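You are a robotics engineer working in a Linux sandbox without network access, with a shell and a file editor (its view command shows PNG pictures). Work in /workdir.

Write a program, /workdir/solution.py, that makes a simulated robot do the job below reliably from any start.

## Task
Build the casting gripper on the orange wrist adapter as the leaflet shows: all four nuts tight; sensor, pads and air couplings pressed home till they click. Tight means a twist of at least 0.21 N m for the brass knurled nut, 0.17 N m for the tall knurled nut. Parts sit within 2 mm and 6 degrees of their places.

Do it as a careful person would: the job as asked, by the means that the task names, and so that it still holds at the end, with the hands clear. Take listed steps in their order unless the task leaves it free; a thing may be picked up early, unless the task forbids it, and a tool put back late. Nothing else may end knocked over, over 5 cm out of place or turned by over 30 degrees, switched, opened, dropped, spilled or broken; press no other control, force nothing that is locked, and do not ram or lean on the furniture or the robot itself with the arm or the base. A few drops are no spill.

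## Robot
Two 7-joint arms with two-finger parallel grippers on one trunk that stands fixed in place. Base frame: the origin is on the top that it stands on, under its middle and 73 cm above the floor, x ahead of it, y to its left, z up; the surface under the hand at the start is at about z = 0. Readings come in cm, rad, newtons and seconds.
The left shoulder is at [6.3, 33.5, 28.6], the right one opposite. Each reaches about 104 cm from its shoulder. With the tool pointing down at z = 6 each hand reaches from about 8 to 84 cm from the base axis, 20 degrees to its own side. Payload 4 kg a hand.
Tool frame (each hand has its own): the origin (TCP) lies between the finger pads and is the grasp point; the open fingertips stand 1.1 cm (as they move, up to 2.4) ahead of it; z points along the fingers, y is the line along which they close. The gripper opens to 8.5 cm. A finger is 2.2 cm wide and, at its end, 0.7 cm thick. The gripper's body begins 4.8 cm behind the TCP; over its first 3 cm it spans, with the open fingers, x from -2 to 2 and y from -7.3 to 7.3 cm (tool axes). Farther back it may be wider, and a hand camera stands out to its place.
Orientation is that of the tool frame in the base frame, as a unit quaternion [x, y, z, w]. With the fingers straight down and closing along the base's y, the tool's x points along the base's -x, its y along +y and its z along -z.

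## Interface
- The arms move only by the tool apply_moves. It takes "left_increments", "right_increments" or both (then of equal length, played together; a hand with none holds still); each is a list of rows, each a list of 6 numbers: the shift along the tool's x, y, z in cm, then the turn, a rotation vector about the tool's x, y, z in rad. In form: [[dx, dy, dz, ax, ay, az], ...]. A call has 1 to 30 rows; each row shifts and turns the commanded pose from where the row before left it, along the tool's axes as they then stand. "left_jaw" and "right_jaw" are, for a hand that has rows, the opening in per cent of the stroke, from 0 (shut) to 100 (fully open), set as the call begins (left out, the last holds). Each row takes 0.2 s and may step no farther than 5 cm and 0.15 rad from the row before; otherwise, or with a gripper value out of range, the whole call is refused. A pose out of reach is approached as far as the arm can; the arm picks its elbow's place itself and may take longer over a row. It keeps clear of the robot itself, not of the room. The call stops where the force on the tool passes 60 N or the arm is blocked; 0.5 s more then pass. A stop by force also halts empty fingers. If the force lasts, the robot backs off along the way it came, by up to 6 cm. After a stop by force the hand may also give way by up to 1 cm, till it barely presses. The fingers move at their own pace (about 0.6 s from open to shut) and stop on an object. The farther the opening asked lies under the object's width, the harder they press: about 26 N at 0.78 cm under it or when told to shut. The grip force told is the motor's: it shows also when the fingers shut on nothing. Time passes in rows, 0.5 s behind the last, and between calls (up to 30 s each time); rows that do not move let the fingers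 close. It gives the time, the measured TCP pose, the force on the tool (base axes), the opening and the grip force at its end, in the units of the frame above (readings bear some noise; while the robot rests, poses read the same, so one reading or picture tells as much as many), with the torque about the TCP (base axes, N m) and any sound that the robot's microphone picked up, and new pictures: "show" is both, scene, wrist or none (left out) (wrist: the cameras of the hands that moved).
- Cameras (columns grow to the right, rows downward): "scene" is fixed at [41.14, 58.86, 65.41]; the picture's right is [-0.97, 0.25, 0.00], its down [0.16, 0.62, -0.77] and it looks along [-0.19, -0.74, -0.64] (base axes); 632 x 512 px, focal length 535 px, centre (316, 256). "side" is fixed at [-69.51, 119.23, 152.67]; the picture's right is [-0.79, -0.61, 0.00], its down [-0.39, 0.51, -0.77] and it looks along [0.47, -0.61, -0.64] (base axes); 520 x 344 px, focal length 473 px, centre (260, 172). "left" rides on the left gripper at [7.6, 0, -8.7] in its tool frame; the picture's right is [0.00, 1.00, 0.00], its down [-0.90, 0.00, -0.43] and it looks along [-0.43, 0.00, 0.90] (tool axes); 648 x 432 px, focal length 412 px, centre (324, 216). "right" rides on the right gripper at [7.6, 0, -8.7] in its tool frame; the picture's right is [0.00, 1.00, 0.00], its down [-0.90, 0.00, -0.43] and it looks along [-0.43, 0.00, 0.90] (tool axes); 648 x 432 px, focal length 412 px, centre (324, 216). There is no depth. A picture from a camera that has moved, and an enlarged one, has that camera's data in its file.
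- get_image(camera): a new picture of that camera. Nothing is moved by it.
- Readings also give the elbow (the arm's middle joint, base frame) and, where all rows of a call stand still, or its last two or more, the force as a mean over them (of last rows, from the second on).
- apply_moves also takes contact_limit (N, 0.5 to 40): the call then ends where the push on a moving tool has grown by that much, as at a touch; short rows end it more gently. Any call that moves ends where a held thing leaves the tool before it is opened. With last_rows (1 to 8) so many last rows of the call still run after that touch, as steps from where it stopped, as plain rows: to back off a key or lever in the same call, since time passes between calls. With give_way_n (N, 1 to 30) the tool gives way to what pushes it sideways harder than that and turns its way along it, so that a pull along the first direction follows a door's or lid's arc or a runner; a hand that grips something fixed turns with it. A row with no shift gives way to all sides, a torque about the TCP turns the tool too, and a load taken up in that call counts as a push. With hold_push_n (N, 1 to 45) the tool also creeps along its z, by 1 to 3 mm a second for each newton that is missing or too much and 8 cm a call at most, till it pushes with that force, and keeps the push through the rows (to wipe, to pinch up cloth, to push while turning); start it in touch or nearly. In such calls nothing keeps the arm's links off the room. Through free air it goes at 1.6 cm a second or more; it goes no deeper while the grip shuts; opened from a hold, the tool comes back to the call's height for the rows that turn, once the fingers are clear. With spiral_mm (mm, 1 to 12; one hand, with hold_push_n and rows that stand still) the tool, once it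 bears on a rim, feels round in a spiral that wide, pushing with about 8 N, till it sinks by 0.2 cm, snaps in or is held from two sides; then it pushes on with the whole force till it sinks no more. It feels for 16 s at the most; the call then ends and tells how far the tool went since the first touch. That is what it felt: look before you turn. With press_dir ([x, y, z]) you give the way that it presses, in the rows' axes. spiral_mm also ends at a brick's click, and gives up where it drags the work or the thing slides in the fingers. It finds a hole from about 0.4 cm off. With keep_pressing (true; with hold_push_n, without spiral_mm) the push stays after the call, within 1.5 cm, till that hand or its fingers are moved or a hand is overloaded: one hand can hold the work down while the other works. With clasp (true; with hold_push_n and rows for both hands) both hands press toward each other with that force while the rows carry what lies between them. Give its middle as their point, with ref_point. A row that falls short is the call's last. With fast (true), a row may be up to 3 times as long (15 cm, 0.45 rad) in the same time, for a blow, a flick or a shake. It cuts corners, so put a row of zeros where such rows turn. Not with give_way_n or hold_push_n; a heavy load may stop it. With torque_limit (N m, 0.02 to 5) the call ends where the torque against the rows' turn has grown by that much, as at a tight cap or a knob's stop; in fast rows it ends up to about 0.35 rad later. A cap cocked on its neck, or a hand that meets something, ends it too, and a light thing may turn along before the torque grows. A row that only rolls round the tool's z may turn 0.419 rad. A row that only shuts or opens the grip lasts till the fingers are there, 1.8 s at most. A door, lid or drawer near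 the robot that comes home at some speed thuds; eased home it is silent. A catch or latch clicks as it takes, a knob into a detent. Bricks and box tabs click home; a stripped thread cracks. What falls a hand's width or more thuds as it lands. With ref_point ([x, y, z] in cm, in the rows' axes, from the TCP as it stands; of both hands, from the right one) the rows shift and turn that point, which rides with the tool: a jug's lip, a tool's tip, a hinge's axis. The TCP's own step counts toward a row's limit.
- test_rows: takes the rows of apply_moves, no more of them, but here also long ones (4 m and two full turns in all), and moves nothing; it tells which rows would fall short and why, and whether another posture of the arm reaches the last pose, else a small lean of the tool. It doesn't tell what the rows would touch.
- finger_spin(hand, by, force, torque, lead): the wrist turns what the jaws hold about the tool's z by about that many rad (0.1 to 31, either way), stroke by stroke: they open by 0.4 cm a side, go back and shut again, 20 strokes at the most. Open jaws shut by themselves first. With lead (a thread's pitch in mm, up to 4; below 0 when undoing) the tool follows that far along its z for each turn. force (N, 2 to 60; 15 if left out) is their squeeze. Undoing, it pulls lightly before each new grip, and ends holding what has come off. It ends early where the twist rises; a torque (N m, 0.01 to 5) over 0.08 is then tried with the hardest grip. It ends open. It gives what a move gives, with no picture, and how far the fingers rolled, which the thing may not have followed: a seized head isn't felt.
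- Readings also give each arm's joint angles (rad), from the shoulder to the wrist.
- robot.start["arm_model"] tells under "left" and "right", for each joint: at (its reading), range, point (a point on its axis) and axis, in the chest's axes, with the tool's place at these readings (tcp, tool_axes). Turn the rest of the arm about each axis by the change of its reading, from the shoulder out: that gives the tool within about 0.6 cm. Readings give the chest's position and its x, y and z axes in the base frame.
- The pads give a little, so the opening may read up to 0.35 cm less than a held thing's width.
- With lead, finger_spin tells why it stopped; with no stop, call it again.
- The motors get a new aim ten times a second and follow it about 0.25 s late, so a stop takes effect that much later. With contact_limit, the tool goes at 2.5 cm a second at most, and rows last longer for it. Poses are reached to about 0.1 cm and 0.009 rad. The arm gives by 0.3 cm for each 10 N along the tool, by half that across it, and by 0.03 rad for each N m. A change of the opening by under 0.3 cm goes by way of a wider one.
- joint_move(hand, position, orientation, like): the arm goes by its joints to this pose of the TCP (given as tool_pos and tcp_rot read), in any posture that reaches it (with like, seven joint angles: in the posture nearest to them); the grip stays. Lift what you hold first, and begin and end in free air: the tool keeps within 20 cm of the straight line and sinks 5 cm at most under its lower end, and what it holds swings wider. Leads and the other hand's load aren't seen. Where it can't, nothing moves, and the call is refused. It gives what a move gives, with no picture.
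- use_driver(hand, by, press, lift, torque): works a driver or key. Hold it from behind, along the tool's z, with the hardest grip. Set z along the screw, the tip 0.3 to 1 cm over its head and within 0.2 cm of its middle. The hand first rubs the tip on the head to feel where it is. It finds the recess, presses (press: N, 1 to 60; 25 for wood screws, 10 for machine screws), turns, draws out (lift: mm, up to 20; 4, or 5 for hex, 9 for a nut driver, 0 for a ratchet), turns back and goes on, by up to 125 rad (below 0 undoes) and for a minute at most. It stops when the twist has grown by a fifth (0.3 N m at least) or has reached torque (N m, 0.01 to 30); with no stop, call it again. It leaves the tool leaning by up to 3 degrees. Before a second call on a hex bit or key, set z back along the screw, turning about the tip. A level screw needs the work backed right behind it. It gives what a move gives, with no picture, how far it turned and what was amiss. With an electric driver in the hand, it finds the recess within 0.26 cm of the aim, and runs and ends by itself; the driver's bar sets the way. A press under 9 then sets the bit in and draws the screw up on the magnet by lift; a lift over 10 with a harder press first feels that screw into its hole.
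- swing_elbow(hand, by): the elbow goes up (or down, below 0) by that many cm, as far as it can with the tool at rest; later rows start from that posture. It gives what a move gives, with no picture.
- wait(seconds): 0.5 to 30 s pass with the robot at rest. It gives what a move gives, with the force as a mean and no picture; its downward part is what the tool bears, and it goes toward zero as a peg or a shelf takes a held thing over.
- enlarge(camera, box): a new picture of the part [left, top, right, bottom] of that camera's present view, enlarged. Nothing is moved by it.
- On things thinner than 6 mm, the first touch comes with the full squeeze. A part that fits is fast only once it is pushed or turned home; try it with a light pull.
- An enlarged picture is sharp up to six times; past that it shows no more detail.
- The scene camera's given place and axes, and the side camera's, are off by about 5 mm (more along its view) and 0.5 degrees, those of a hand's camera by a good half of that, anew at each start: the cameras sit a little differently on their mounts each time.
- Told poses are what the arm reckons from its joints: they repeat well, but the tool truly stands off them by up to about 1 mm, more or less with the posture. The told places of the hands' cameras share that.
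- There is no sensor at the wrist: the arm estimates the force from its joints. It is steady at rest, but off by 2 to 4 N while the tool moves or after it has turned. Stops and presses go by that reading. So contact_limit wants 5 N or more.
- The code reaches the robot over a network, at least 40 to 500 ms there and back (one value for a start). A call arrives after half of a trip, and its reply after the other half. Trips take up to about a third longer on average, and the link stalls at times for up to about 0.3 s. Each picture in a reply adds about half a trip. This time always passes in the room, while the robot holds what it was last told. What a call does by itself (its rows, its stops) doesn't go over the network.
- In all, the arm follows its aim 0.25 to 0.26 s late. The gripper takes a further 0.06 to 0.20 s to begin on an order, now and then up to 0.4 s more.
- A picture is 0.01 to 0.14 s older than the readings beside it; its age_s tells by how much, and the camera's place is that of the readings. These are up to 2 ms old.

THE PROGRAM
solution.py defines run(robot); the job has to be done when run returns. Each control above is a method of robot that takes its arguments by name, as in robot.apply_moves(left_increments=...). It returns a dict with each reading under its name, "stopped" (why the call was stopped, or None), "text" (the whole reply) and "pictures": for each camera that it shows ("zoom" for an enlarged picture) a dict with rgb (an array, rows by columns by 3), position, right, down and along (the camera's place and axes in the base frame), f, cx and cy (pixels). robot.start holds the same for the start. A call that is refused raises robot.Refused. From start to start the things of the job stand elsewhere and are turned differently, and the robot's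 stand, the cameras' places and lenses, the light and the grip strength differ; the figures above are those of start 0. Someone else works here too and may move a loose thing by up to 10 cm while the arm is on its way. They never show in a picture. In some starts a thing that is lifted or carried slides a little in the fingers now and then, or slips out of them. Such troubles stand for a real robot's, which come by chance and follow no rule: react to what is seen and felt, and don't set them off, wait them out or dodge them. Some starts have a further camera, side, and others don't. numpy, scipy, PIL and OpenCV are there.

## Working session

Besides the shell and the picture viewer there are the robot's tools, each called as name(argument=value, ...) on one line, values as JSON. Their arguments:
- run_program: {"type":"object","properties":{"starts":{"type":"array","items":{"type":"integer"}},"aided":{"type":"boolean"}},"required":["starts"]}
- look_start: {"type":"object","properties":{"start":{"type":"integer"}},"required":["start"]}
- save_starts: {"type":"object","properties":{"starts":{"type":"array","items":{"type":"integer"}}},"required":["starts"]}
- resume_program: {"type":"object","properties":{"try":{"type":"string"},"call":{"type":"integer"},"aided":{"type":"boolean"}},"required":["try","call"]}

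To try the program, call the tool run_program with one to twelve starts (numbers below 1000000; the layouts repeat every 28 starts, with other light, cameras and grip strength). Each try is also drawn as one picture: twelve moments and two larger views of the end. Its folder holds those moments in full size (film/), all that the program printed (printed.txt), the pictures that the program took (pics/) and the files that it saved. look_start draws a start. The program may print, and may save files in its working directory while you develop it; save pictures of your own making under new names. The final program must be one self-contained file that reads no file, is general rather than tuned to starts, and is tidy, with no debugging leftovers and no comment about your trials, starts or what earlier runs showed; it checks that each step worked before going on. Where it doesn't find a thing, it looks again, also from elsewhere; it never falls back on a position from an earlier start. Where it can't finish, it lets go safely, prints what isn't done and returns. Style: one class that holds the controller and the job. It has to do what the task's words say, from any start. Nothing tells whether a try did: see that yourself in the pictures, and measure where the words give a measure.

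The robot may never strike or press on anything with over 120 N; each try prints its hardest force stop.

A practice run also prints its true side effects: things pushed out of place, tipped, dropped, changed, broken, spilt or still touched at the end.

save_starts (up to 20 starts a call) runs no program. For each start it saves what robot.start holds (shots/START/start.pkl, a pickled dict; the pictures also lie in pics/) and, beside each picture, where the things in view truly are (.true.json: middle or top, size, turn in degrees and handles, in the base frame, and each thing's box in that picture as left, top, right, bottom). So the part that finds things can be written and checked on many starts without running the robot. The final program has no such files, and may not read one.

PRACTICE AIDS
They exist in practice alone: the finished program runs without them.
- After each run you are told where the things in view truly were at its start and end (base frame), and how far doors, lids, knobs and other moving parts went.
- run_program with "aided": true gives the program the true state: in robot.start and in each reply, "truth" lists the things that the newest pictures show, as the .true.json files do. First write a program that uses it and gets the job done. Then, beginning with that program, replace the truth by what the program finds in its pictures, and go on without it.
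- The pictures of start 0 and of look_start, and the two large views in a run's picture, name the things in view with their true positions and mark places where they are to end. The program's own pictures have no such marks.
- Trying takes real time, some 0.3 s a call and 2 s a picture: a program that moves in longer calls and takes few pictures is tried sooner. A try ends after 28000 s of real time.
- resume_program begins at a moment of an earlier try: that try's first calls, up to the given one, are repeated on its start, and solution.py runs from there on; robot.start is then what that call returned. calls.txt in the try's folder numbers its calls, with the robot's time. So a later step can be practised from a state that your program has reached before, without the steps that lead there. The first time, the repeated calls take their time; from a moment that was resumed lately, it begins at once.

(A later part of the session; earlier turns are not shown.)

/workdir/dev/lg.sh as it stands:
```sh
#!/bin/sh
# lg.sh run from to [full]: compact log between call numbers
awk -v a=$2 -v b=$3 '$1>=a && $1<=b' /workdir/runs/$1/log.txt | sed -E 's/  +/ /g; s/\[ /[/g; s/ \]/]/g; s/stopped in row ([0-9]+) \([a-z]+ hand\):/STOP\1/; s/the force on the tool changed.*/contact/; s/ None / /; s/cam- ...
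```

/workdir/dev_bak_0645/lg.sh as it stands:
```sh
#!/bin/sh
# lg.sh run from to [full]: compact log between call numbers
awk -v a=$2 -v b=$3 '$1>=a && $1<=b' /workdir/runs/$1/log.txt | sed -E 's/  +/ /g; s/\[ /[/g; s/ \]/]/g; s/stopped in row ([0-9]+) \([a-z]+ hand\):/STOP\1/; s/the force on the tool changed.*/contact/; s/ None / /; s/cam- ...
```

```bash
cd /workdir; cat dev/p5c_grasp.py dev/p8_plan.py
```

```text
# ---------------------------------------------------------------- grasps

STANDOFF = 7.5
HOVER = 4.5
TOUCHING = 0.1


def symmetries(kind):
    """The turns about its upright axis that leave a part as it is."""
    count = {"finger": 1, "body": 2}.get(kind, 24)
    return np.array([pose(axes=turn(2 * np.pi * k / count * EZ)) for k in range(count)])


def tool_poses(point, closing, down, width, pitches, depths, offsets):
    """Poses of the tool on a part, pitched away from down; the fingertips reach past the point by the depths."""
    down = unit(down - closing * (down @ closing))
    tools = np.tile(np.eye(4), (len(pitches), 1, 1))
    tools[:, :3, :3] = np.column_stack([np.cross(closing, down), closing, down]) @ turn(np.outer(pitches, EY))
    tools[:, :3, 3] = point + tools[:, :3, 0] * np.reshape(offsets, (-1, 1)) + tools[:, :3, 2] * np.reshape(depths - fingertip(width), (-1, 1))
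    return tools


def make_grip(tool, width, play, cost, **more):
    return Record(tool=tool, width=width, opening=width + 2 * play, cost=cost + 10 * (0.7 - play), **more)


@functools.lru_cache(maxsize=None)
def fitting_grips(kind):
    """The grips, from above, with which a part can be fitted; those that differ only by its symmetry share a plain pose."""
    width, tip = KINDS[kind].width, KINDS[kind].tip
    if kind == "body":
        options = [((0, y, tip + 0.8), EX, pitch, 0.8, 4 * abs(y) + 30 * abs(pitch))
                   for y in (0, -2.5, 2.5, -5, 5) for pitch in (0, -0.25, 0.25, -0.5, 0.5)]
    elif kind == "finger":
        options = [((x, 0, z), side * EY, 0, 0, cost) for side in (1, -1) for x, z, cost in ((2.2, tip, 0), (1.6, 1.2, 8))]
    else:
        options = [((0, 0, tip + 1.1 * abs(pitch)), EY, pitch, 0, 100 * abs(pitch)) for pitch in (0, -0.12, 0.12)]
    plains = [(tool_poses(point, closing, -EZ, width, [pitch], depth, 0)[0], cost) for point, closing, pitch, depth, cost in options]
    return [make_grip(spin @ plain, width, play, cost, plain=plain)
            for plain, cost in plains for spin in symmetries(kind) for play in (0.7, 0.4)]


def holds(part):
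    """Where a part can be held: points on it, each with the line along which the fingers close, the width and a cost."""
    kind, shape = KINDS[part.kind], part.shape
    if part.kind == "body":
        by_its_top = ((0.9 * np.sign(part.frame[2, 0]), 0, 1.7), EZ, 3.4, 4)
        return [((0, y, kind.waist), EX, kind.width, 2.5 * abs(y)) for y in (0, -3, 3, -6, 6)] + [by_its_top]
    if part.kind == "finger":
        return [((0.9, 0, 2.3), EY, 2.4, 0), ((1.1, 0, 1.1), EY, 2.4, 0), ((4.2, 0, 0.45), EY, 2.4, 4),
                ((0.9, 0, 2.5), EX, 1.8, 0), ((3.8, 0, 0.4), EZ, 0.8, 4), ((2.9, 0, 0.4), EX, 5.8, 8)]
    level = axes_from(EZ, part.frame[2, :3])[:, 1]
    bands = [(kind.waist, kind.width, 0), (kind.waist + 0.3 + 0.2 * (part.kind == "pad"), kind.width, 3)]
    bands += [(1.4, 1.48, 4)] * (part.kind == "tall nut")
    return ([(z * EZ, spin[:3, :3] @ level, width, cost) for z, width, cost in bands for spin in symmetries(part.kind)[:12]]
            + [(shape.middle, EZ, shape.high[2], 4)])


def rests(part, closing, upright):
    """The sides of a part that may point up when it is set down, each with its slant from a true rest."""
    ups, rocks = [EZ, -EZ][:1 + (part.kind == "ring")], KINDS[part.kind].rocks
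    if part.kind == "body":
        return [(turn(slant * EY) @ EZ, 0) for slant in ((-rocks, rocks) if closing[2] else (0,)) * upright]
    if upright:
        return [(turn(slant * closing) @ up, abs(slant)) for up in ups for slant in {0, -rocks, rocks} if abs(up @ closing) < 0.1]
    across = np.cross(closing, EZ) if abs(closing[2]) < 0.1 else part.frame[2, :3] * [1, 1, 0]
    ups = [EX, EY, -EY] if part.kind == "finger" else [unit(across), -unit(across)]
    return [(up, 0) for up in ups if abs(up @ closing) < 0.1]


def rocked_upright(shape, frame):
    """The pose that a part takes on the table when it is let go of in this one."""
    points, tilt = carry(frame, shape.points), angle(frame[:3, 2], EZ)
    swing = tilt * unit(np.cross(frame[:3, 2], EZ))
    return moved(frame, np.r_[0, 0, 0, swing], points[points[:, 2].argmin()]) if tilt < 0.7 else frame


def moving_grips(part, upright, count, random):
    """Grips with which a part can be taken and set down on the table, upright or lying; rest is its pose there."""
    down, askew, found = -part.frame[2, :3], 0.6 if part.kind == "body" else 0.45, []
    options = [(point, side * closing, width, cost, up, slant) for point, closing, width, cost in holds(part) for side in (1, -1)
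               if abs(down @ closing) < askew for up, slant in rests(part, closing, upright) if angle(up, -down) < 2.0]
    for point, closing, width, cost, up, slant in options:
        pitches, depths, offsets, plays = random.uniform([-1.15, 0.25, -0.8, 0.3], [1.15, 1, 0.8, 0.9], (count // len(options) + 1, 4)).T
        tools, plays = tool_poses(point, closing, down, width, pitches, depths, offsets), np.minimum(plays, 0.7).round(1)
        leans = np.array([angle(tools[:, :3, 2], way) for way in (down, -up)])
        rest = pose(-np.min(part.shape.points @ up) * EZ, axes_from(up, closing).T)
        keep = np.flatnonzero(leans.max(axis=0) < 1.15)
        if not len(keep):
            continue
        gaps = np.min([lowest(hands_at(frame @ tools[keep], width + play)) for frame in (rest, part.frame) for play in (0, 1.4)], axis=0)
        keep, gaps = keep[gaps > TOUCHING], gaps[gaps > TOUCHING]
        if len(keep):
            fits = gap_to_things(hands_at(tools[keep], width), [thing(part.shape, pose())]) > -0.07
            costs = cost + 8 * abs(down @ closing) + 18 * slant + 6 * (leans ** 2).sum(axis=0) + 8 * (1 - depths) + 4 * np.abs(offsets)
            found += [make_grip(tools[i], width, plays[i], costs[i] + 12 * max(0.45 - gap, 0), rest=rest)
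                      for i, gap in zip(keep[fits], gaps[fits])]
    return found


def dragging_grips(part, count, random):
    """Poses on a part in which the shut fingertips hover just over its top."""
    points, grips = carry(part.frame, part.shape.points), []
    tops, tips = points[points[:, 2] > points[:, 2].max() - 0.25], hand_balls(0.0)
    for bearing, lean, roll, share in random.uniform(0, [2 * np.pi, 1.15, 2 * np.pi, 1], (count, 4)):
        axes = axes_from(np.sin(lean) * heading(bearing) - np.cos(lean) * EZ, heading(roll))
        low = tips[:, :3] @ axes.T - np.outer(tips[:, 3], EZ)
        low = low[low[:, 2] < low[:, 2].min() + 0.05].mean(axis=0)
        aside = share * (random.choice(tops) - tops.mean(axis=0))
        touch = np.append((tops.mean(axis=0) + aside)[:2], tops[:, 2].max() + 0.2)
        grips.append(Record(tool=inverse(part.frame) @ pose(touch - low, axes), width=0.0, opening=0.0,
                            cost=6 * lean + 10 * np.linalg.norm(aside)))
    return grips


def standoff(tool):
    """The pose from which the hand goes in to grip."""
    return backed(tool, STANDOFF / max(-tool[2, 2], 0.6))


def strain(joints):
    """What a posture costs for fine work: a stretched arm is soft, and joints near their ends leave no room to correct."""
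    over = np.abs(joints[..., [0, 3, 6]]) - (1.6, 2.4, 2.6)
    return 25 * np.maximum(1.0 - joints[..., 3], 0) + np.maximum(over, 0) @ (25, 40, 15)


def way_out(part, grip, things):
    """The tool's poses that take a gripped part out from among the things, or None."""
    tool, best = part.frame @ grip.tool, (-0.4, None)
    sideways = [0.35 * EZ + length * heading(a) for length in (2, 4.5, 7) for a in np.arange(8) * np.pi / 4]
    for first in [EZ, -4 * tool[:3, 2], *sideways]:
        way = [shifted(tool, first), shifted(tool, first + (STANDOFF - first[2]) * EZ)]
        tools = np.array([tool] + through([tool] + way, step=0.5))
        gaps = gap_to_things(placed(tools @ inverse(grip.tool), part_balls(part.shape)), things)
        wanted = np.minimum(gaps[0] - 0.05 + 0.25 * np.linalg.norm(tools[:, :3, 3] - tool[:3, 3], axis=1), 0.25)
        palms = hands_at(tools, grip.width)
        slack = min(np.min(gaps - wanted), 4 * gap_to_things(palms, things).min(), 4 * (gap_to_balls(palms, MAST).min() - SELF_GAP))
        if slack >= 0:
            return way
        best = max(best, (slack, way), key=lambda pair: pair[0])
    return best[1]

    # ------------------------------------------------------------ planning how to take a part

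    def seat(self, step):
        """The pose in which a step's part is to end."""
        if step.host is None:
            return self.adapter.frame @ step.seat
        host = self.steps[step.host]
        return (host.part.frame if host.part else self.seat(host)) @ step.seat

    def step_for(self, part):
        """The last step that uses a part of this kind."""
        return [step for step in self.steps if step.kind == part.kind][-1]

    def things_at(self, step, part):
        """What will stand around a part when its step comes."""
        before = [s for s in self.steps[:step.number] if not s.part]
        gone = {s.kind for s in before} - {step.kind}
        return (self.room + self.furniture + self.fitted + [t for t in self.loose if t is not part and t.kind not in gone]
                + [thing(SHAPES[s.kind], self.seat(s), s.kind) for s in before])

    def takes(self, hand, part, grips, things):
        """The ways in which a hand can take a part with one of the grips, the cheapest first."""
        if not grips:
            return
        tools = part.frame @ np.array([grip.tool for grip in grips])
        widths, openings, costs = np.array([(grip.width, grip.opening, grip.cost) for grip in grips]).T
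        gaps, joints = self.room_at(hand, tools, widths, things)
        costs += strain(joints) / 3 + self.effort(hand, joints) / 2
        for share in (0, 0.15, 0.4, 1):
            live = np.flatnonzero(gaps > TOUCHING)
            if len(live):
                stops = [tool + share * (standoff(tool) - tool) for tool in tools[live]]
                gaps[live] = np.minimum(gaps[live], self.room_at(hand, stops, openings[live], things + [part])[0] - share ** 2)
        costs += 20 * np.maximum(0.6 - gaps, 0)
        for index in sorted(np.flatnonzero(gaps > TOUCHING), key=lambda i: costs[i])[:30]:
            way = way_out(part, grips[index], things)
            if way and self.room_at(hand, way, widths[index], [])[0].min() > 0:
                yield Record(hand=hand, part=part, grip=grips[index], cost=costs[index], gap=gaps[index], place=None)

    def seat_choices(self, hand, step, tools_on_part, things):
        """For each pose of the tool on a part, the cost of fitting it so (inf where it can't be), and its pose in the seat."""
        kind, frames = KINDS[step.kind], self.seat(step) @ symmetries(step.kind)
        released = pose(kind.entered * (step.kind == "ring") * EZ) @ frames
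        tools = (released @ np.array(tools_on_part)[:, None]).reshape(-1, 4, 4)
        hovers = pose((kind.rim + HOVER) * EZ) @ tools
        (gaps, joints), (above, _) = (self.room_at(hand, t, kind.width + 0.8, things) for t in (tools, hovers))
        costs = strain(joints) + 8 * np.maximum(1.2 - gaps, 0) + self.effort(hand, joints) / 2
        rims, eyes = np.tile(frames[0, :3, 3] + (kind.rim + 0.05) * EZ, (len(tools), 1)), (hovers @ CAMERA)[:, :3, 3]
        costs += 8 * np.any([hidden(t.shape, local(t.frame, rims), local(t.frame, eyes)) for t in things], axis=0)
        costs = np.where((gaps > 0.02) & (above > 1), costs, np.inf).reshape(len(tools_on_part), -1)
        return costs.min(axis=1), frames[costs.argmin(axis=1)]

    def seating_grips(self, step, part):
        """For each hand, the grips with which it can bring a part into its seat, with the cost of that added."""
        grips, found = fitting_grips(step.kind), {}
        plains = {id(grip.plain): grip.plain for grip in grips}
        for hand in HANDS:
            costs = dict(zip(plains, self.seat_choices(hand, step, list(plains.values()), self.things_at(step, part))[0]))
            found[hand] = [Record(**{**vars(grip), "cost": grip.cost + costs[id(grip.plain)]})
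                           for grip in grips if costs[id(grip.plain)] < np.inf]
        return found

    def fitting_plan(self, part, step, grips=None):
        """The best way to take a part so that it can go straight into its seat, or None."""
        if part.kind == "ring" and part.frame[2, 2] < 0:
            part.frame = part.frame @ pose(2 * part.shape.middle, turn(np.pi * EX))
        if tilt_of(part) > 0.55:
            return None
        grips = grips or self.seating_grips(step, part)
        plans = [next(self.takes(hand, part, grips[hand], self.things_at(step, part)), None) for hand in HANDS]
        return min(filter(None, plans), key=lambda plan: plan.cost, default=None)

    def free_places(self, hand, part, grip, things):
        """Poses on the table in which the hand can leave a part that it holds so, the handiest first."""
        spots = carry(self.adapter.frame, list(itertools.product(np.arange(-26, 16, 3), np.arange(-46, 46, 3), [0])))
        standing = [t for t in things if t.shape is not TABLE]
        probes = np.column_stack([spots + EZ, np.zeros(len(spots))])[:, None]
        room = np.minimum(gap_to_things(probes, standing), gap_to_balls(probes, MAST) - 8)
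        reach = np.linalg.norm((spots - self.arms[hand].shoulder)[:, :2], axis=1)
        costs = (np.linalg.norm(spots - middle_of(part), axis=1) + np.linalg.norm(spots - self.adapter.frame[:3, 3], axis=1)) / 15
        costs += 2 * (FAR - room) + np.maximum(np.abs(reach - 42) - 12, 0) / 2
        order = [i for i in np.argsort(costs) if room[i] > 4 and spots[i, 0] > 8]
        rest = shifted(grip.rest, -carry(grip.rest, part.shape.middle) * [1, 1, 0])
        for some in (order[k:k + 25] for k in range(0, len(order), 25)):
            frames = np.array([pose(spots[i], turn(a * EZ)) @ rest for i in some for a in np.arange(12) * np.pi / 6])
            gaps, joints = self.room_at(hand, frames @ grip.tool, grip.opening, standing)
            above = np.minimum(*(self.room_at(hand, tools, grip.opening, things)[0] for tools in
                                 (pose(STANDOFF * EZ) @ frames @ grip.tool, [standoff(tool) for tool in frames @ grip.tool])))
            around = gap_to_things(placed(frames, part_balls(part.shape)), standing)
            worth = costs[some].repeat(12) + strain(joints) + self.effort(hand, joints) / 2
            yield from (frames[i] for i in np.argsort(worth) if gaps[i] > 1.2 and above[i] > 1.2 and around[i] > 2.5)

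    def moving_plan(self, part, things, counts=(2500, 12000), may_lie=True):
        """The best way to set a part down where it can be taken for fitting, or at least be set upright from; or None."""
        step = self.step_for(part)
        seating = self.seating_grips(step, part)

        def leads_on(place, upright, most):
            there, part.frame = part.frame, rocked_upright(part.shape, place)
            onward = self.fitting_plan(part, step, seating) if upright else self.moving_plan(part, things, (1500,), False)
            part.frame = there
            return onward and onward.gap > TOUCHING + 0.05 and onward.cost < most

        for (count, most), upright in itertools.product(zip(counts * any(seating.values()), (40, np.inf)), (True, False)[:1 + may_lie]):
            grips = moving_grips(part, upright, count, self.random)
            plans = [plan for hand in HANDS for plan in itertools.islice(self.takes(hand, part, grips, things), 3)]
            for plan in sorted(plans, key=lambda plan: plan.cost):
                places = itertools.islice(self.free_places(plan.hand, part, plan.grip, things), 0, 60 if may_lie else 1, 7)
                plan.place = next((place for place in places if not may_lie or leads_on(place, upright, most)), None)
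                if plan.place is not None:
                    return plan
        return None

    def unblocking_plan(self, part):
        """A way to take one of a part's loose neighbours away from it, or None."""
        keep_off = thing(make_shape(rod(14, -1, 0.1, "others"), spacing=4), pose(middle_of(part) * [1, 1, 0]))
        neighbours = [other for other in nearby(part, self.loose, 5.9) if other is not part]
        for other in sorted(neighbours, key=lambda t: gap_to_place(middle_of(part), [t])):
            plan = self.moving_plan(other, self.things(without=other) + [keep_off], (2500,))
            if plan:
                return plan
        return None

    def dragging_plan(self, part):
        """A way to drag a part that no grip reaches into the open, with the shut fingertips on its top; or None."""
        things, shares = self.things(without=part), np.array([0.15, 0.4, 1])
        ways = [5 * heading(a) for a in np.arange(16) * np.pi / 8]
        room = [gap_to_things(placed([shifted(part.frame, share * way + 0.3 * EZ) for share in shares], part_balls(part.shape)), things[1:])
                for way in ways]
        way, grips = ways[np.argmax(np.dot(room, 1 / shares))], dragging_grips(part, 400, self.random)
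        for plan in sorted((plan for hand in HANDS for plan in self.takes(hand, part, grips, things)), key=lambda plan: plan.cost):
            passed = [shifted(part.frame, share * way - 0.3 * EZ) @ plan.grip.tool for share in shares]
            if self.room_at(plan.hand, passed, 0, things)[0].min() > 0:
                plan.place = shifted(part.frame, way)
                return plan
        return None

    def plan_for(self, step):
        """What to do next toward a step: fit one of its parts, set one upright or in reach, or clear the way to one."""
        parts = [part for part in self.loose if part.kind == step.kind]
        for planner in (lambda part: self.fitting_plan(part, step), lambda part: self.moving_plan(part, self.things(without=part)),
                        self.unblocking_plan, self.dragging_plan):
            plans = list(filter(None, map(planner, parts)))
            if plans:
                return min(plans, key=lambda plan: plan.cost + 20 * (plan.part.score < 1.5 * SURE))
        raise RuntimeError(f"no hand can take the {step.kind}")

    def early_plan(self, part):
        """A way to move a part now, if the growing gripper would hem it in; else None."""
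        step = self.step_for(part)
        if step.number < 2 or not nearby(part, [self.adapter], 5.9):
            return None
        later = self.fitting_plan(part, step)
        if later and later.gap > 0.25:
            return None
        plan = self.moving_plan(part, self.things(without=part))
        if plan or later or self.moving_plan(part, self.things_at(step, part)):
            return plan
        return self.unblocking_plan(part) or self.dragging_plan(part)
```

```bash
cd /workdir; cat dev/p7_survey.py dev/p2_parts.py; dev/lg.sh 020_start147 0 200 | cut -c1-200 | head -120
```

```text
    # ------------------------------------------------------------ learning where things are

    def locate_adapter(self):
        between = np.mean([self.tool(hand)[1, 3] for hand in HANDS])
        seen = orange_place([make_view(picture) for picture in self.robot.start["pictures"].values()])
        for place in [seen] * (seen is not None) + [np.array([33, between + y, 0]) for y in (0, 20, -20, 40)]:
            place = np.array([np.clip(place[0], 28, 36), place[1], 0])
            view = self.go_and_look(HANDS, [(viewpoint(place, a, 1.5, 46), 0) for a in np.arange(8) * np.pi / 4])
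            frame = view and find_adapter(view)
            if frame is not None:
                self.adapter = thing(ADAPTER, pose(frame[:3, 3] * [1, 1, 0], axes_from(EZ, frame[:3, 0])))
                self.fitted.append(self.adapter)
                corner = pose(self.adapter.frame[:3, 3])
                self.room += [thing(shape, corner) for shape in (WALLS, NEIGHBOUR, CABINET)]
                self.furniture = [thing(LEAFLET_ZONE, corner @ pose((11, 0, 0), LEAFLET_LEAN))]
                return view
        raise RuntimeError("the adapter is nowhere to be seen")

    def adapter_views(self, hand):
        """Three close views of the adapter, with the camera on as different sides of the hand as the arm allows."""
        target, views = carry(self.adapter.frame, (-1, 0, BAR)), []
        inward = np.arctan2(*(self.arms[hand].shoulder - target)[1::-1])
        options = np.array(list(itertools.product(np.arange(-8, 8) * np.pi / 8, (0.8, 1.0, 1.2, 1.5, 1.9, 2.2), (20, 25, 32, 42))))
        tools = np.array([viewpoint(target, inward + azimuth, elevation, distance) for azimuth, elevation, distance in options])
        for side in np.array([-1.5, 0, 1.5]) * (-1 if self.joints(hand)[6] > 0 else 1):
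            costs = np.abs(options - (side, 1.2, 0)) @ (10, 6, 0.5)
            for view in views:
                costs += [40 * max(0.8 - apart(tool, view.tool)[1], 0) for tool in tools]
            views += filter(None, [self.go_and_look([hand], list(zip(tools, costs)))])
        return views

    def overhead_view(self, hands, x, y, distance):
        """A view straight down on a place given in the adapter's frame."""
        target = carry(self.adapter.frame, (x, y, 0))
        return self.go_and_look(hands, [(viewpoint(target, a + b, elevation, distance), 12 * abs(b) + 12 * abs(elevation - 1.5))
                                        for a in (-np.pi / 2, np.pi / 2) for b in (0, -0.4, 0.4) for elevation in (1.2, 1.5, 1.8)])

    def overhead_views(self, hand, x):
        """Views down on the hand's share of the table."""
        stations = [y for y in STATIONS if (self.adapter.frame[1, 3] * 1.3 + y > 0) == (hand == "left")]
        return list(filter(None, (self.overhead_view([hand], x, y, 45) for y in stations[::1 if hand == "left" else -1])))

    def survey(self):
        """Finds the adapter, learns the cameras' errors from it, and finds the boards, the leaflet and the parts."""
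        for hand in HANDS:
            self.set_posture(hand)
        views = [self.locate_adapter()]
        for hand in (views[0].hand, OTHER[views[0].hand]):
            views += self.adapter_views(hand) + self.overhead_views(hand, -7)
        self.adapter.frame = calibrate(ADAPTER, self.adapter.frame, views, self.errors,
                                       (0.8, 0.7, 0.6, 0.5, 0.4, 0.3, 0.3, 0.2, 0.2, 0.15, 0.1, 0.1, 0.07, 0.07))
        self.furniture = find_furniture(views, self.adapter)
        self.take_stock(views)

    def missing(self):
        """The kinds of which fewer parts are known than the steps need."""
        known = [t.kind for t in self.fitted + self.loose + list(filter(None, self.held.values()))]
        needed = [step.kind for step in self.steps]
        return [kind for kind in KINDS if known.count(kind) < needed.count(kind)]

    def close_view(self, place, size, earlier, slope=1.05):
        """A view of a place, past the things around it and from another side than the earlier views."""
        probes = place + np.array([[0, 0, -0.8], *(0.3 * size * heading(a) - 0.5 * EZ for a in np.arange(6) * np.pi / 3)])
        options = list(itertools.product(np.arange(12) * np.pi / 6, (0.5, 0.8, 1.05, 1.3, 1.55), (0, 6, 14)))
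        tools = np.array([viewpoint(place, azimuth, elevation, 13 + 1.5 * size + far) for azimuth, elevation, far in options])
        eyes = (tools @ CAMERA)[:, :3, 3]
        costs = np.array([6 * abs(elevation - slope) + far / 2 for _, elevation, far in options])
        for item in self.scenery():
            blocked = hidden(item.shape, local(item.frame, np.tile(probes, (len(eyes), 1))), local(item.frame, eyes.repeat(len(probes), 0)))
            costs += 30 * blocked.reshape(len(eyes), -1).mean(axis=1)
        for view in earlier:
            costs += 30 * np.maximum(0.7 - angle(eyes - place, view.camera[:3, 3] - place), 0)
        return self.go_and_look(HANDS, list(zip(tools, costs)), place, size)

    def side_views(self, place, size, count):
        views = []
        for _ in range(count):
            views += filter(None, [self.close_view(place, size, views)])
        return views

    def examine(self, spot, kinds, far, least_views=1):
        """Looks closely at a spot, from further sides while in doubt, and notes the part that lies there; tells whether one does."""
        size, things, close, parts = 15 if kinds == ["body"] else 6, self.scenery(), [], []
        on_top = spot is not None and spot[2] > 4
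        while spot is not None and len(close) < 3:
            view = self.close_view(spot, size, close)
            if view and kinds == ["body"]:
                spot = blue_spot([view], things, self.adapter, on_top)
            if not view or spot is None:
                break
            close = close + [view]
            parts = ranked([*guesses(view, spot, kinds, things, 3.2 + size / 15, on_top), *parts], close, showing(far, spot, things, 3), things)
            score = parts[0].score if parts else 0
            spot = middle_of(parts[0]) if score > SURE else spot
            rivals = [part for part in parts[1:] if part.score > score - 2 and np.linalg.norm(middle_of(part) - spot) < 2.5]
            plain = score > 2 * SURE and is_level(parts[0]) and not rivals
            if len(close) >= least_views and (plain or score < 1 or (score > SURE and len(close) > 1)):
                break
        found = [part for part in parts[:1] if part.score > SURE and not any(alike(part, known) for known in self.loose + self.fitted)]
        self.loose += found
        return bool(found)

    def take_stock(self, views, least_views=1, near=None):
        """Examines what the views show on the table beside the known things, from near a place on, till no part is missing."""
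        for view in views:
            view.doubt = 0.35
        if "body" in self.missing():
            self.examine(blue_spot(views, self.scenery(), self.adapter, False), ["body"], views, least_views)
        kinds, visited = sorted({step.kind for step in self.steps if not step.part} - {"body"}), []
        for least in (0.3, 0.22, 0.14):
            spots = busy_spots(views, self.scenery(), self.adapter) if set(kinds) & set(self.missing()) else []
            spots = [spot for strength, spot in spots if strength > least][:20]
            while spots and set(kinds) & set(self.missing()):
                spot = spots.pop(0 if near is None else np.argmin(cdist(spots, [near])))
                explained = gap_to_place(spot, self.loose + self.room[1:] + self.furniture[-1:]) < 0.8
                if not explained and all(np.linalg.norm(spot - seen) > 1.5 for seen in visited):
                    if self.examine(spot, kinds, views, least_views) and gap_to_place(spot, self.loose[-1:]) > 1.5:
                        self.examine(spot, kinds, views, least_views)
                    visited.append(spot)
                    near = near if self.last_seen else spot

    def search_gripper(self, kind, near):
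        """Looks for a part on the gripper and under it, beginning near a place."""
        if kind == "body":
            views = self.side_views(carry(self.adapter.frame, BAR * EZ), 14, 3)
            self.examine(blue_spot(views, self.scenery(), self.adapter, True), [kind], views, 2)
            return
        places = carry(self.adapter.frame, [(-6, 0, 0), *((0, y, 0) for y in (-10.5, -3.5, 3.5, 10.5))])
        places = np.array(sorted(places, key=lambda place: np.linalg.norm(place - near)))
        tops = places + np.outer(ground_level(places + 20 * EZ, self.fitted), EZ)
        for spot in [*tops, *(place for place in places if gap_to_place(place + 2 * EZ, self.fitted) > 0)]:
            if kind in self.missing():
                self.examine(spot + 1.3 * EZ, [kind], [], 2)

    def search(self, kind):
        """Looks for a missing part where it was last seen, about the gripper, and all over the table."""
        place = self.last_seen.get(kind)
        ways = [lambda x=x: self.take_stock([view for hand in HANDS for view in self.overhead_views(hand, x)], 2, place) for x in (-14, 2)]
        near = place is not None and gap_to_place([*place[:2], BAR], [self.adapter]) < FAR
        ways.insert(0 if near else 1, lambda: self.search_gripper(kind, place if near else middle_of(self.adapter)))
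        if place is not None:
            ways.insert(0, lambda: self.take_stock(self.side_views(place * [1, 1, 0], 18, 2), near=place))
        for way in ways:
            if kind in self.missing():
                way()
        if kind not in self.missing():
            self.last_seen.pop(kind, None)

    def find_lost(self):
        for kind in list(self.last_seen):
            self.search(kind)

    def confirm(self, part, view):
        """Brings a loose part's pose up to date from a new view; a part that has left its place is noted as missing."""
        things = self.scenery(without=part)
        seen = judged(part, [view], [], things)
        if seen.score < SURE / 2 or np.linalg.norm(middle_of(seen) - middle_of(part)) > 0.8:
            self.lose(part)
            raise RuntimeError(f"the {part.kind} is no longer where it was")
        for earlier in part.views:
            earlier.doubt = 0.2
        vars(part).update(vars(ranked(variants(part, things), part.views[-2:] + [view], [], things)[0]))
        part.frame = fit(part.shape, part.frame, [view], (0.3, 0.2, 0.12, 0.08), LEVEL, nearby(part, things))

    def lose(self, part):
        self.loose = [t for t in self.loose if t is not part]
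        self.last_seen[part.kind] = middle_of(part)


# ---------------------------------------------------------------- the things of the job

def bore(radius, bottom, top, x=0.0, y=0.0, flare=0.0):
    ends = [(radius + flare, bottom - 0.005), (radius + flare, top + 0.005)]
    return turned([ends[0], *[(radius, bottom + flare), (radius, top - flare)] * bool(flare), ends[1]], None, x, y)


def coupling_shape(colour):
    return make_shape(rod(0.61, 0, 1.02, "metal", bevel=(0.12, 0)), rod(0.84, 1.02, 1.87, "metal"), rod(0.87, 1.87, 3.02, colour),
                      rod(0.7, 3.02, 3.33, colour), bore(0.4, 2.8, 3.33))


PLATE, BAR, STUD, PORT, FLANGE, JAW = 0.83, 5.2, 11.8, np.array([-5.6, 3.2]), 0.68, 4.2
ADAPTER = make_shape(
    block((-7.45, 7.45), (-8.45, 8.45), (0, PLATE), "orange"), rod(5.6, PLATE, 3.2, "orange", bevel=(0, 0.3)),
    rod(4.5, 3.2, 3.84, "metal"), block((-3, 3), (-13.8, 13.8), (3.84, BAR), "metal"), bore(1.31, BAR - 0.6, BAR),
    block((-7.98, -3), (-5.47, 5.47), (3.3, BAR), "black"),
    *(piece for side, colour in ((1, "blue"), (-1, "red")) for piece in (
        rod(0.29, BAR, 7.25, "metal", 0, side * STUD), rod(1.32, BAR - 0.5, BAR + 0.004, colour, *PORT * [1, side]),
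        bore(0.63, BAR - 1.1, BAR + 0.004, *PORT * [1, side]),
        *(rod(0.57, PLATE, 1.1, "metal", x, side * 7) for x in (-6, 6)))), spacing=0.35)
TABLE = make_shape(block((-100, 200), (-200, 200), (-50, 0), "table"), spacing=4)
WALLS = make_shape(block((37, 90), (-200, 200), (0, 200), "wall"), block((-100, 90), (-99, -60.2), (0, 200), "wall"), spacing=4)
NEIGHBOUR = make_shape(block((-18, 14), (47.5, 200), (0, 6.5), "others"), block((14, 90), (64, 200), (0, 27), "others"), spacing=4)
CABINET = make_shape(block((-150, -45), (-100, -15), (-50, 25), "others"), spacing=4)
CLUTTER = make_shape(block((-100, 200), (-200, 200), (-50, 5.5), "others"), spacing=4)
HALO = make_shape(block((-9, 5), (-15, 15), (-20, 4.5), "others"), spacing=4)
LEAFLET = make_shape(block((0, 25), (-22.2, 22.2), (0, 29.7), "paper"), spacing=4)
LEAFLET_FACE = make_shape(block((0, 0.02), (-21, 21), (0, 29.7), "paper"), spacing=0.2)
LEAFLET_ZONE = make_shape(block((0, 25), (-38, 38), (0, 30), "paper"), spacing=4)
LEAFLET_LEAN = turn(0.47 * EY)
BOARD = make_shape(block((-12, 12), (-7.5, 7.5), (0, 1.5), "board"), spacing=0.3)
SHAPES = {
    "ring": make_shape(rod(1.24, 0, 1.24, "brass", bevel=(0.1, 0.1)), bore(0.79, 0, 1.24, flare=0.1)),
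    "body": make_shape(
        block((-2, 2), (-13, 13), (0, FLANGE), "blue"), block((-2.2, 2.2), (-8, 8), (FLANGE, 3.4), "blue"),
        rod(1.16, 2.9, 3.404, "yellow"), bore(0.62, 2.4, 3.404), bore(1.3, 0, 0.65),
        *(piece for side in (1, -1) for piece in (
            bore(0.33, 0, FLANGE, 0, side * STUD), block((-1.39, 1.39), sorted((side * 1.83, side * 7.78)), (3.4, JAW), "metal"),
            rod(0.29, JAW, 4.96, "metal", 0, side * 4.6), rod(0.29, JAW, 6.4, "metal", 0, side * 6.4))), spacing=0.3),
    "brass nut": make_shape(rod(0.71, 0, 0.75, "brass"), rod(1.36, 0.75, 1.98, "brass"), bore(0.38, 0, 1.98)),
    "sensor": make_shape(rod(0.59, 0, 1.05, "metal", bevel=(0.1, 0)), rod(0.73, 1.05, 2.8, "yellow", bevel=(0, 0.15))),
    "finger": make_shape(block((0, 5.8), (-1.2, 1.2), (0, 0.8), "metal"), block((0, 1.8), (-1.2, 1.2), (0.8, 3.5), "metal"),
                         rod(0.4, 3.5, 4.4, "metal", 0.9, bevel=(0, 0.1)), bore(0.34, 0, 0.8, 2.9), bore(0.34, 0, 0.8, 4.7)),
    "tall nut": make_shape(rod(0.71, 0, 2.52, "black"), rod(1.21, 2.52, 3.75, "black"), bore(0.38, 0, 3.75)),
    "pad": make_shape(rod(1.1, 0, 1, "seam"), turned([(1.1, 1), (1.1, 1.6), (0.7, 2.1)], "white"), bore(0.44, 0, 1)),
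    "blue coupling": coupling_shape("blue"),
    "red coupling": coupling_shape("red"),
}

# How a part is held: its width between the fingers, the height of its waist, that of the fingertips while it is fitted,
# and the slant from which it surely rocks back upright.
# How it goes in: how high over its place it meets the rim, how high it bears once it has entered, and what makes it fast.
KINDS = {
    "ring": Record(width=2.48, waist=0.62, tip=0.33, rocks=0.3, rim=0.6, entered=0.35, twist=None, clicks=False),
    "body": Record(width=4.4, waist=2.0, tip=1.2, rocks=0.62, rim=2.05, entered=0.0, twist=None, clicks=False),
    "brass nut": Record(width=2.74, waist=1.38, tip=0.85, rocks=0.13, rim=1.37, entered=0.6, twist=0.21, clicks=False),
    "sensor": Record(width=1.5, waist=1.9, tip=1.3, rocks=0.0, rim=1.0, entered=0.4, twist=None, clicks=True),
    "finger": Record(width=2.4, waist=2.0, tip=0.3, rocks=0.13, rim=2.2, entered=0.0, twist=None, clicks=False),
    "tall nut": Record(width=2.48, waist=3.15, tip=2.7, rocks=0.0, rim=1.4, entered=0.6, twist=0.17, clicks=False),
    "pad": Record(width=2.2, waist=0.8, tip=0.35, rocks=0.26, rim=0.9, entered=0.4, twist=None, clicks=True),
    "blue coupling": Record(width=1.8, waist=2.2, tip=1.7, rocks=0.0, rim=1.0, entered=0.5, twist=None, clicks=True),
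    "red coupling": Record(width=1.8, waist=2.2, tip=1.7, rocks=0.0, rim=1.0, entered=0.5, twist=None, clicks=True),
}
THREAD_PITCH = 0.1
FREE_RUN = 35.0
ROLL_STEP = 0.24
ROUNDS = 16


def leaflet_steps():
    """The parts in the leaflet's order, each with its seat on the adapter (host None) or on the part of an earlier step."""
    steps = [("ring", None, pose((0, 0, BAR - 0.6))), ("body", None, pose((0, 0, BAR))),
             *(("brass nut", None, pose((0, side * STUD, BAR + FLANGE))) for side in (1, -1)),
             ("sensor", 1, pose((0, 0, 2.4))),
             *(("finger", 1, pose((0, side * 1.7, JAW), turn(side * np.pi / 2 * EZ))) for side in (1, -1)),
             *(("tall nut", 1, pose((0, side * 6.4, JAW + 0.8))) for side in (1, -1)),
             *(("pad", finger, pose((0.9, 0, 3.5))) for finger in (5, 6)),
             ("blue coupling", None, pose((*PORT, BAR - 1))), ("red coupling", None, pose((*PORT * [1, -1], BAR - 1)))]
    return [Record(number=k, kind=kind, host=host, seat=seat, part=None, resumed=0)
            for k, (kind, host, seat) in enumerate(steps)]
 0 0.0 > set_posture left
 1 0.8 play l 1 {cl'20'} at [37. -6.74 37.65] F [0 0 0] w 8.51 
 2 3.8 joint_move [0.9 -0. -0. 1.7 -0. 1.5 1.5] sag 0.0
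 2 3.8 > set_posture right
 3 4.7 play r 1 {cl'20'} at [36.65 -46.66 36.05] F [0 0 0] w 8.51 
 4 9.0 joint_move [-0.1 -0. 0.4 1.7 0. 1.5 -1.5] sag 0.0
 6 10.5 look r v001 
 8 12.5 look r v002 
 10 15.9 look r v003 
 12 19.4 look r v004 
 15 28.1 look r v005 
 17 30.6 look r v006 
 19 32.3 look r v007 
 21 34.1 look r v008 
 23 35.9 look r v009 
 25 37.7 look r v010 
 27 39.6 look r v011 
 29 46.4 look l v012 
 31 50.3 look l v013 
 34 56.6 look l v014 
 34 56.6 > take_stock [14]
 37 66.3 look r v015 
 37 66.3 examined [17.14 -50.71 3.] body@[16.55 -51.19 3.2] T0 s24.5 est-true [0.05 -0.39 0.] tilt 0.0 true 0 yaw 73.4 true 163.0
 39 79.3 look l v016 
 42 87.8 look r v017 
 42 87.8 examined [47.04 -10.94 1.3] nothing
 44 92.9 look r v018 
 46 98.4 look r v019 
 46 98.4 examined [42.66 -23.98 1.3] nothing
 48 104.1 look r v020 
 48 104.1 examined [29.98 -31.84 2.13] nothing
 50 109.2 look r v021 
 52 115.2 look r v022 
 52 115.2 examined [20.49 -33.68 1.3] brass nut@[19.49 -33.56 1.] T0 s6.6 est-true [-0.31 0.04 -0.] tilt 0.0 true 0 yaw -0.0 true -131.0
 54 121.0 look r v023 
 54 121.0 examined [44.06 -40.97 1.3] pad@[44.37 -40.71 1.06] T0 s8.9 est-true [-0.23 0.39 -0.04] tilt 0.0 true 0 yaw -0.0 true -178.0
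 56 124.3 look r v024 
 56 124.3 examined [45.12 -47.46 1.3] tall nut@[44.18 -47.37 1.88] T0 s8.0 est-true [-0.22 0.43 -0.02] tilt 0.0 true 0 yaw 0.0 true 66.0
 58 128.5 look r v025 
 60 133.8 look r v026 
 60 133.8 examined [40.94 -55.5 1.3] nothing
 62 137.5 look r v027 
 64 142.8 look r v028 
 64 142.8 examined [39.97 -58.5 1.3] nothing
 66 147.6 look r v029 
 66 147.6 examined [47.84 -71.93 1.3] nothing
 68 151.2 look r v030 
 68 151.2 examined [50.62 -75.41 1.3] nothing
 70 155.1 look r v031 
 72 160.1 look r v032 
 74 166.0 look r v033 
 74 166.0 examined [20.08 -70.93 1.3] nothing
 76 169.6 look r v034 
 78 175.2 look r v035 
 80 181.6 look r v036 
 80 181.6 examined [15.51 -63.72 1.3] nothing
 82 188.2 look l v037 
 84 193.5 look l v038 
 84 193.5 examined [10.26 -7.77 1.3] nothing
 86 198.7 look l v039 
 86 198.7 examined [30.44 0.66 1.3] pad@[29.59 0.9 1.06] T0 s7.8 est-true [-0.01 0.3 -0.04] tilt 0.0 true 0 yaw -0.0 true 153.0
 88 201.6 look l v040 
 88 201.6 examined [39.93 1.75 1.3] nothing
 88 201.6 adapter [35.53 -37.79 0.]/[0. 0.5] missing ['ring', 'brass nut', 'sensor', 'finger', 'tall nut', 'blue coupling', 'red coupling']
 88 201.6 > clear_adapter
 90 208.2 look r v041 
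 90 208.2 ! take the pad is no longer where it was
 90 208.2 ! clear_adapter the pad is no longer where it was
 90 208.2 > recover
 90 208.2 > clear_adapter
 90 208.2 > search pad
 92 211.7 look r v042 
 94 215.1 look r v043 
 94 215.1 > take_stock [v042,v043]
 96 217.9 look r v044 
 96 217.9 examined [44.31 -41.47 1.3] pad@[44.39 -41.25 1.06] T0 s11.0 est-true [-0.21 -0.15 -0.04] tilt 0.0 true 0 yaw -0.0 true -178.0
 98 221.0 look r v045 
 98 221.0 examined [41.45 -56.74 1.3] nothing
 100 227.5 look l v046 
 100 227.5 examined [41.66 -24.24 1.3] blue coupling@[41.92 -24.82 1.67] T0 s11.5 est-true [-0.38 -0.12 -0.03] tilt 0.0 true 0 yaw 0.0 true -56.0
 102 230.6 look r v047 
 104 235.3 look r v048 
 104 235.3 examined [37.23 -60.03 2.8] finger@[39.8 -57.43 3.15] T18 s19.2 est-true [0.2 -0.23 0.05] tilt 17.7 true 19 yaw 63.5 true 63.0
 106 239.4 look l v049 
 106 239.4 examined [47.05 -11.94 1.3] nothing
 108 243.6 look l v050 
 110 247.9 look l v051 
 110 247.9 examined [22.52 -8.91 1.3] nothing
 112 252.3 look l v052 
 112 252.3 examined [60.93 1.18 1.3] nothing
 114 256.6 look l v053 
 114 256.6 examined [37.87 7.73 1.3] nothing
 116 259.2 look l v054 
 116 259.2 examined [43.37 8.28 1.3] nothing
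 118 262.1 look l v055 
 118 262.1 examined [27.37 8.14 1.3] nothing
 120 266.2 look r v056 
 120 266.2 examined [38.83 -43.51 2.13] nothing
 123 276.6 swing_elbow [0.5 0.8 -0.2 1.2 0.4 1.3 0.8] sag 0.4
 124 276.6 look r v057 
 124 276.6 examined [54.53 -9.37 1.3] nothing
 126 283.9 look r v058 
 126 283.9 moved [0.29,0.08] pad@[44.57 -41.35 1.12] T4 s3.3 est-true [-0.03 -0.25 0.02] tilt 4.3 true 0 yaw 1.0 true -178.0
 126 283.9 ! take the pad needs another grip
 126 283.9 ! clear_adapter the pad needs another grip
 126 283.9 > recover
 126 283.9 > clear_adapter
 126 283.9 < clear_adapter True cpu 1
 126 283.9 > advance step0:ring
 126 283.9 > search ring
 128 288.9 look r v059 
 130 291.4 look r v060 
 132 293.3 look r v061 
 134 295.0 look r v062 
 136 299.0 look r v063 
 136 299.0 > set_posture right
 137 300.8 play r 1 {cl'20'} at [21.56 -54.32 35.94] F [1 0 0] w 8.51 
 138 304.9 joint_move [0. -0. 0.5 1.7 0. 1.5 1.5] sag 0.0
 140 307.8 look r v064 
 142 310.4 look r v065 
```

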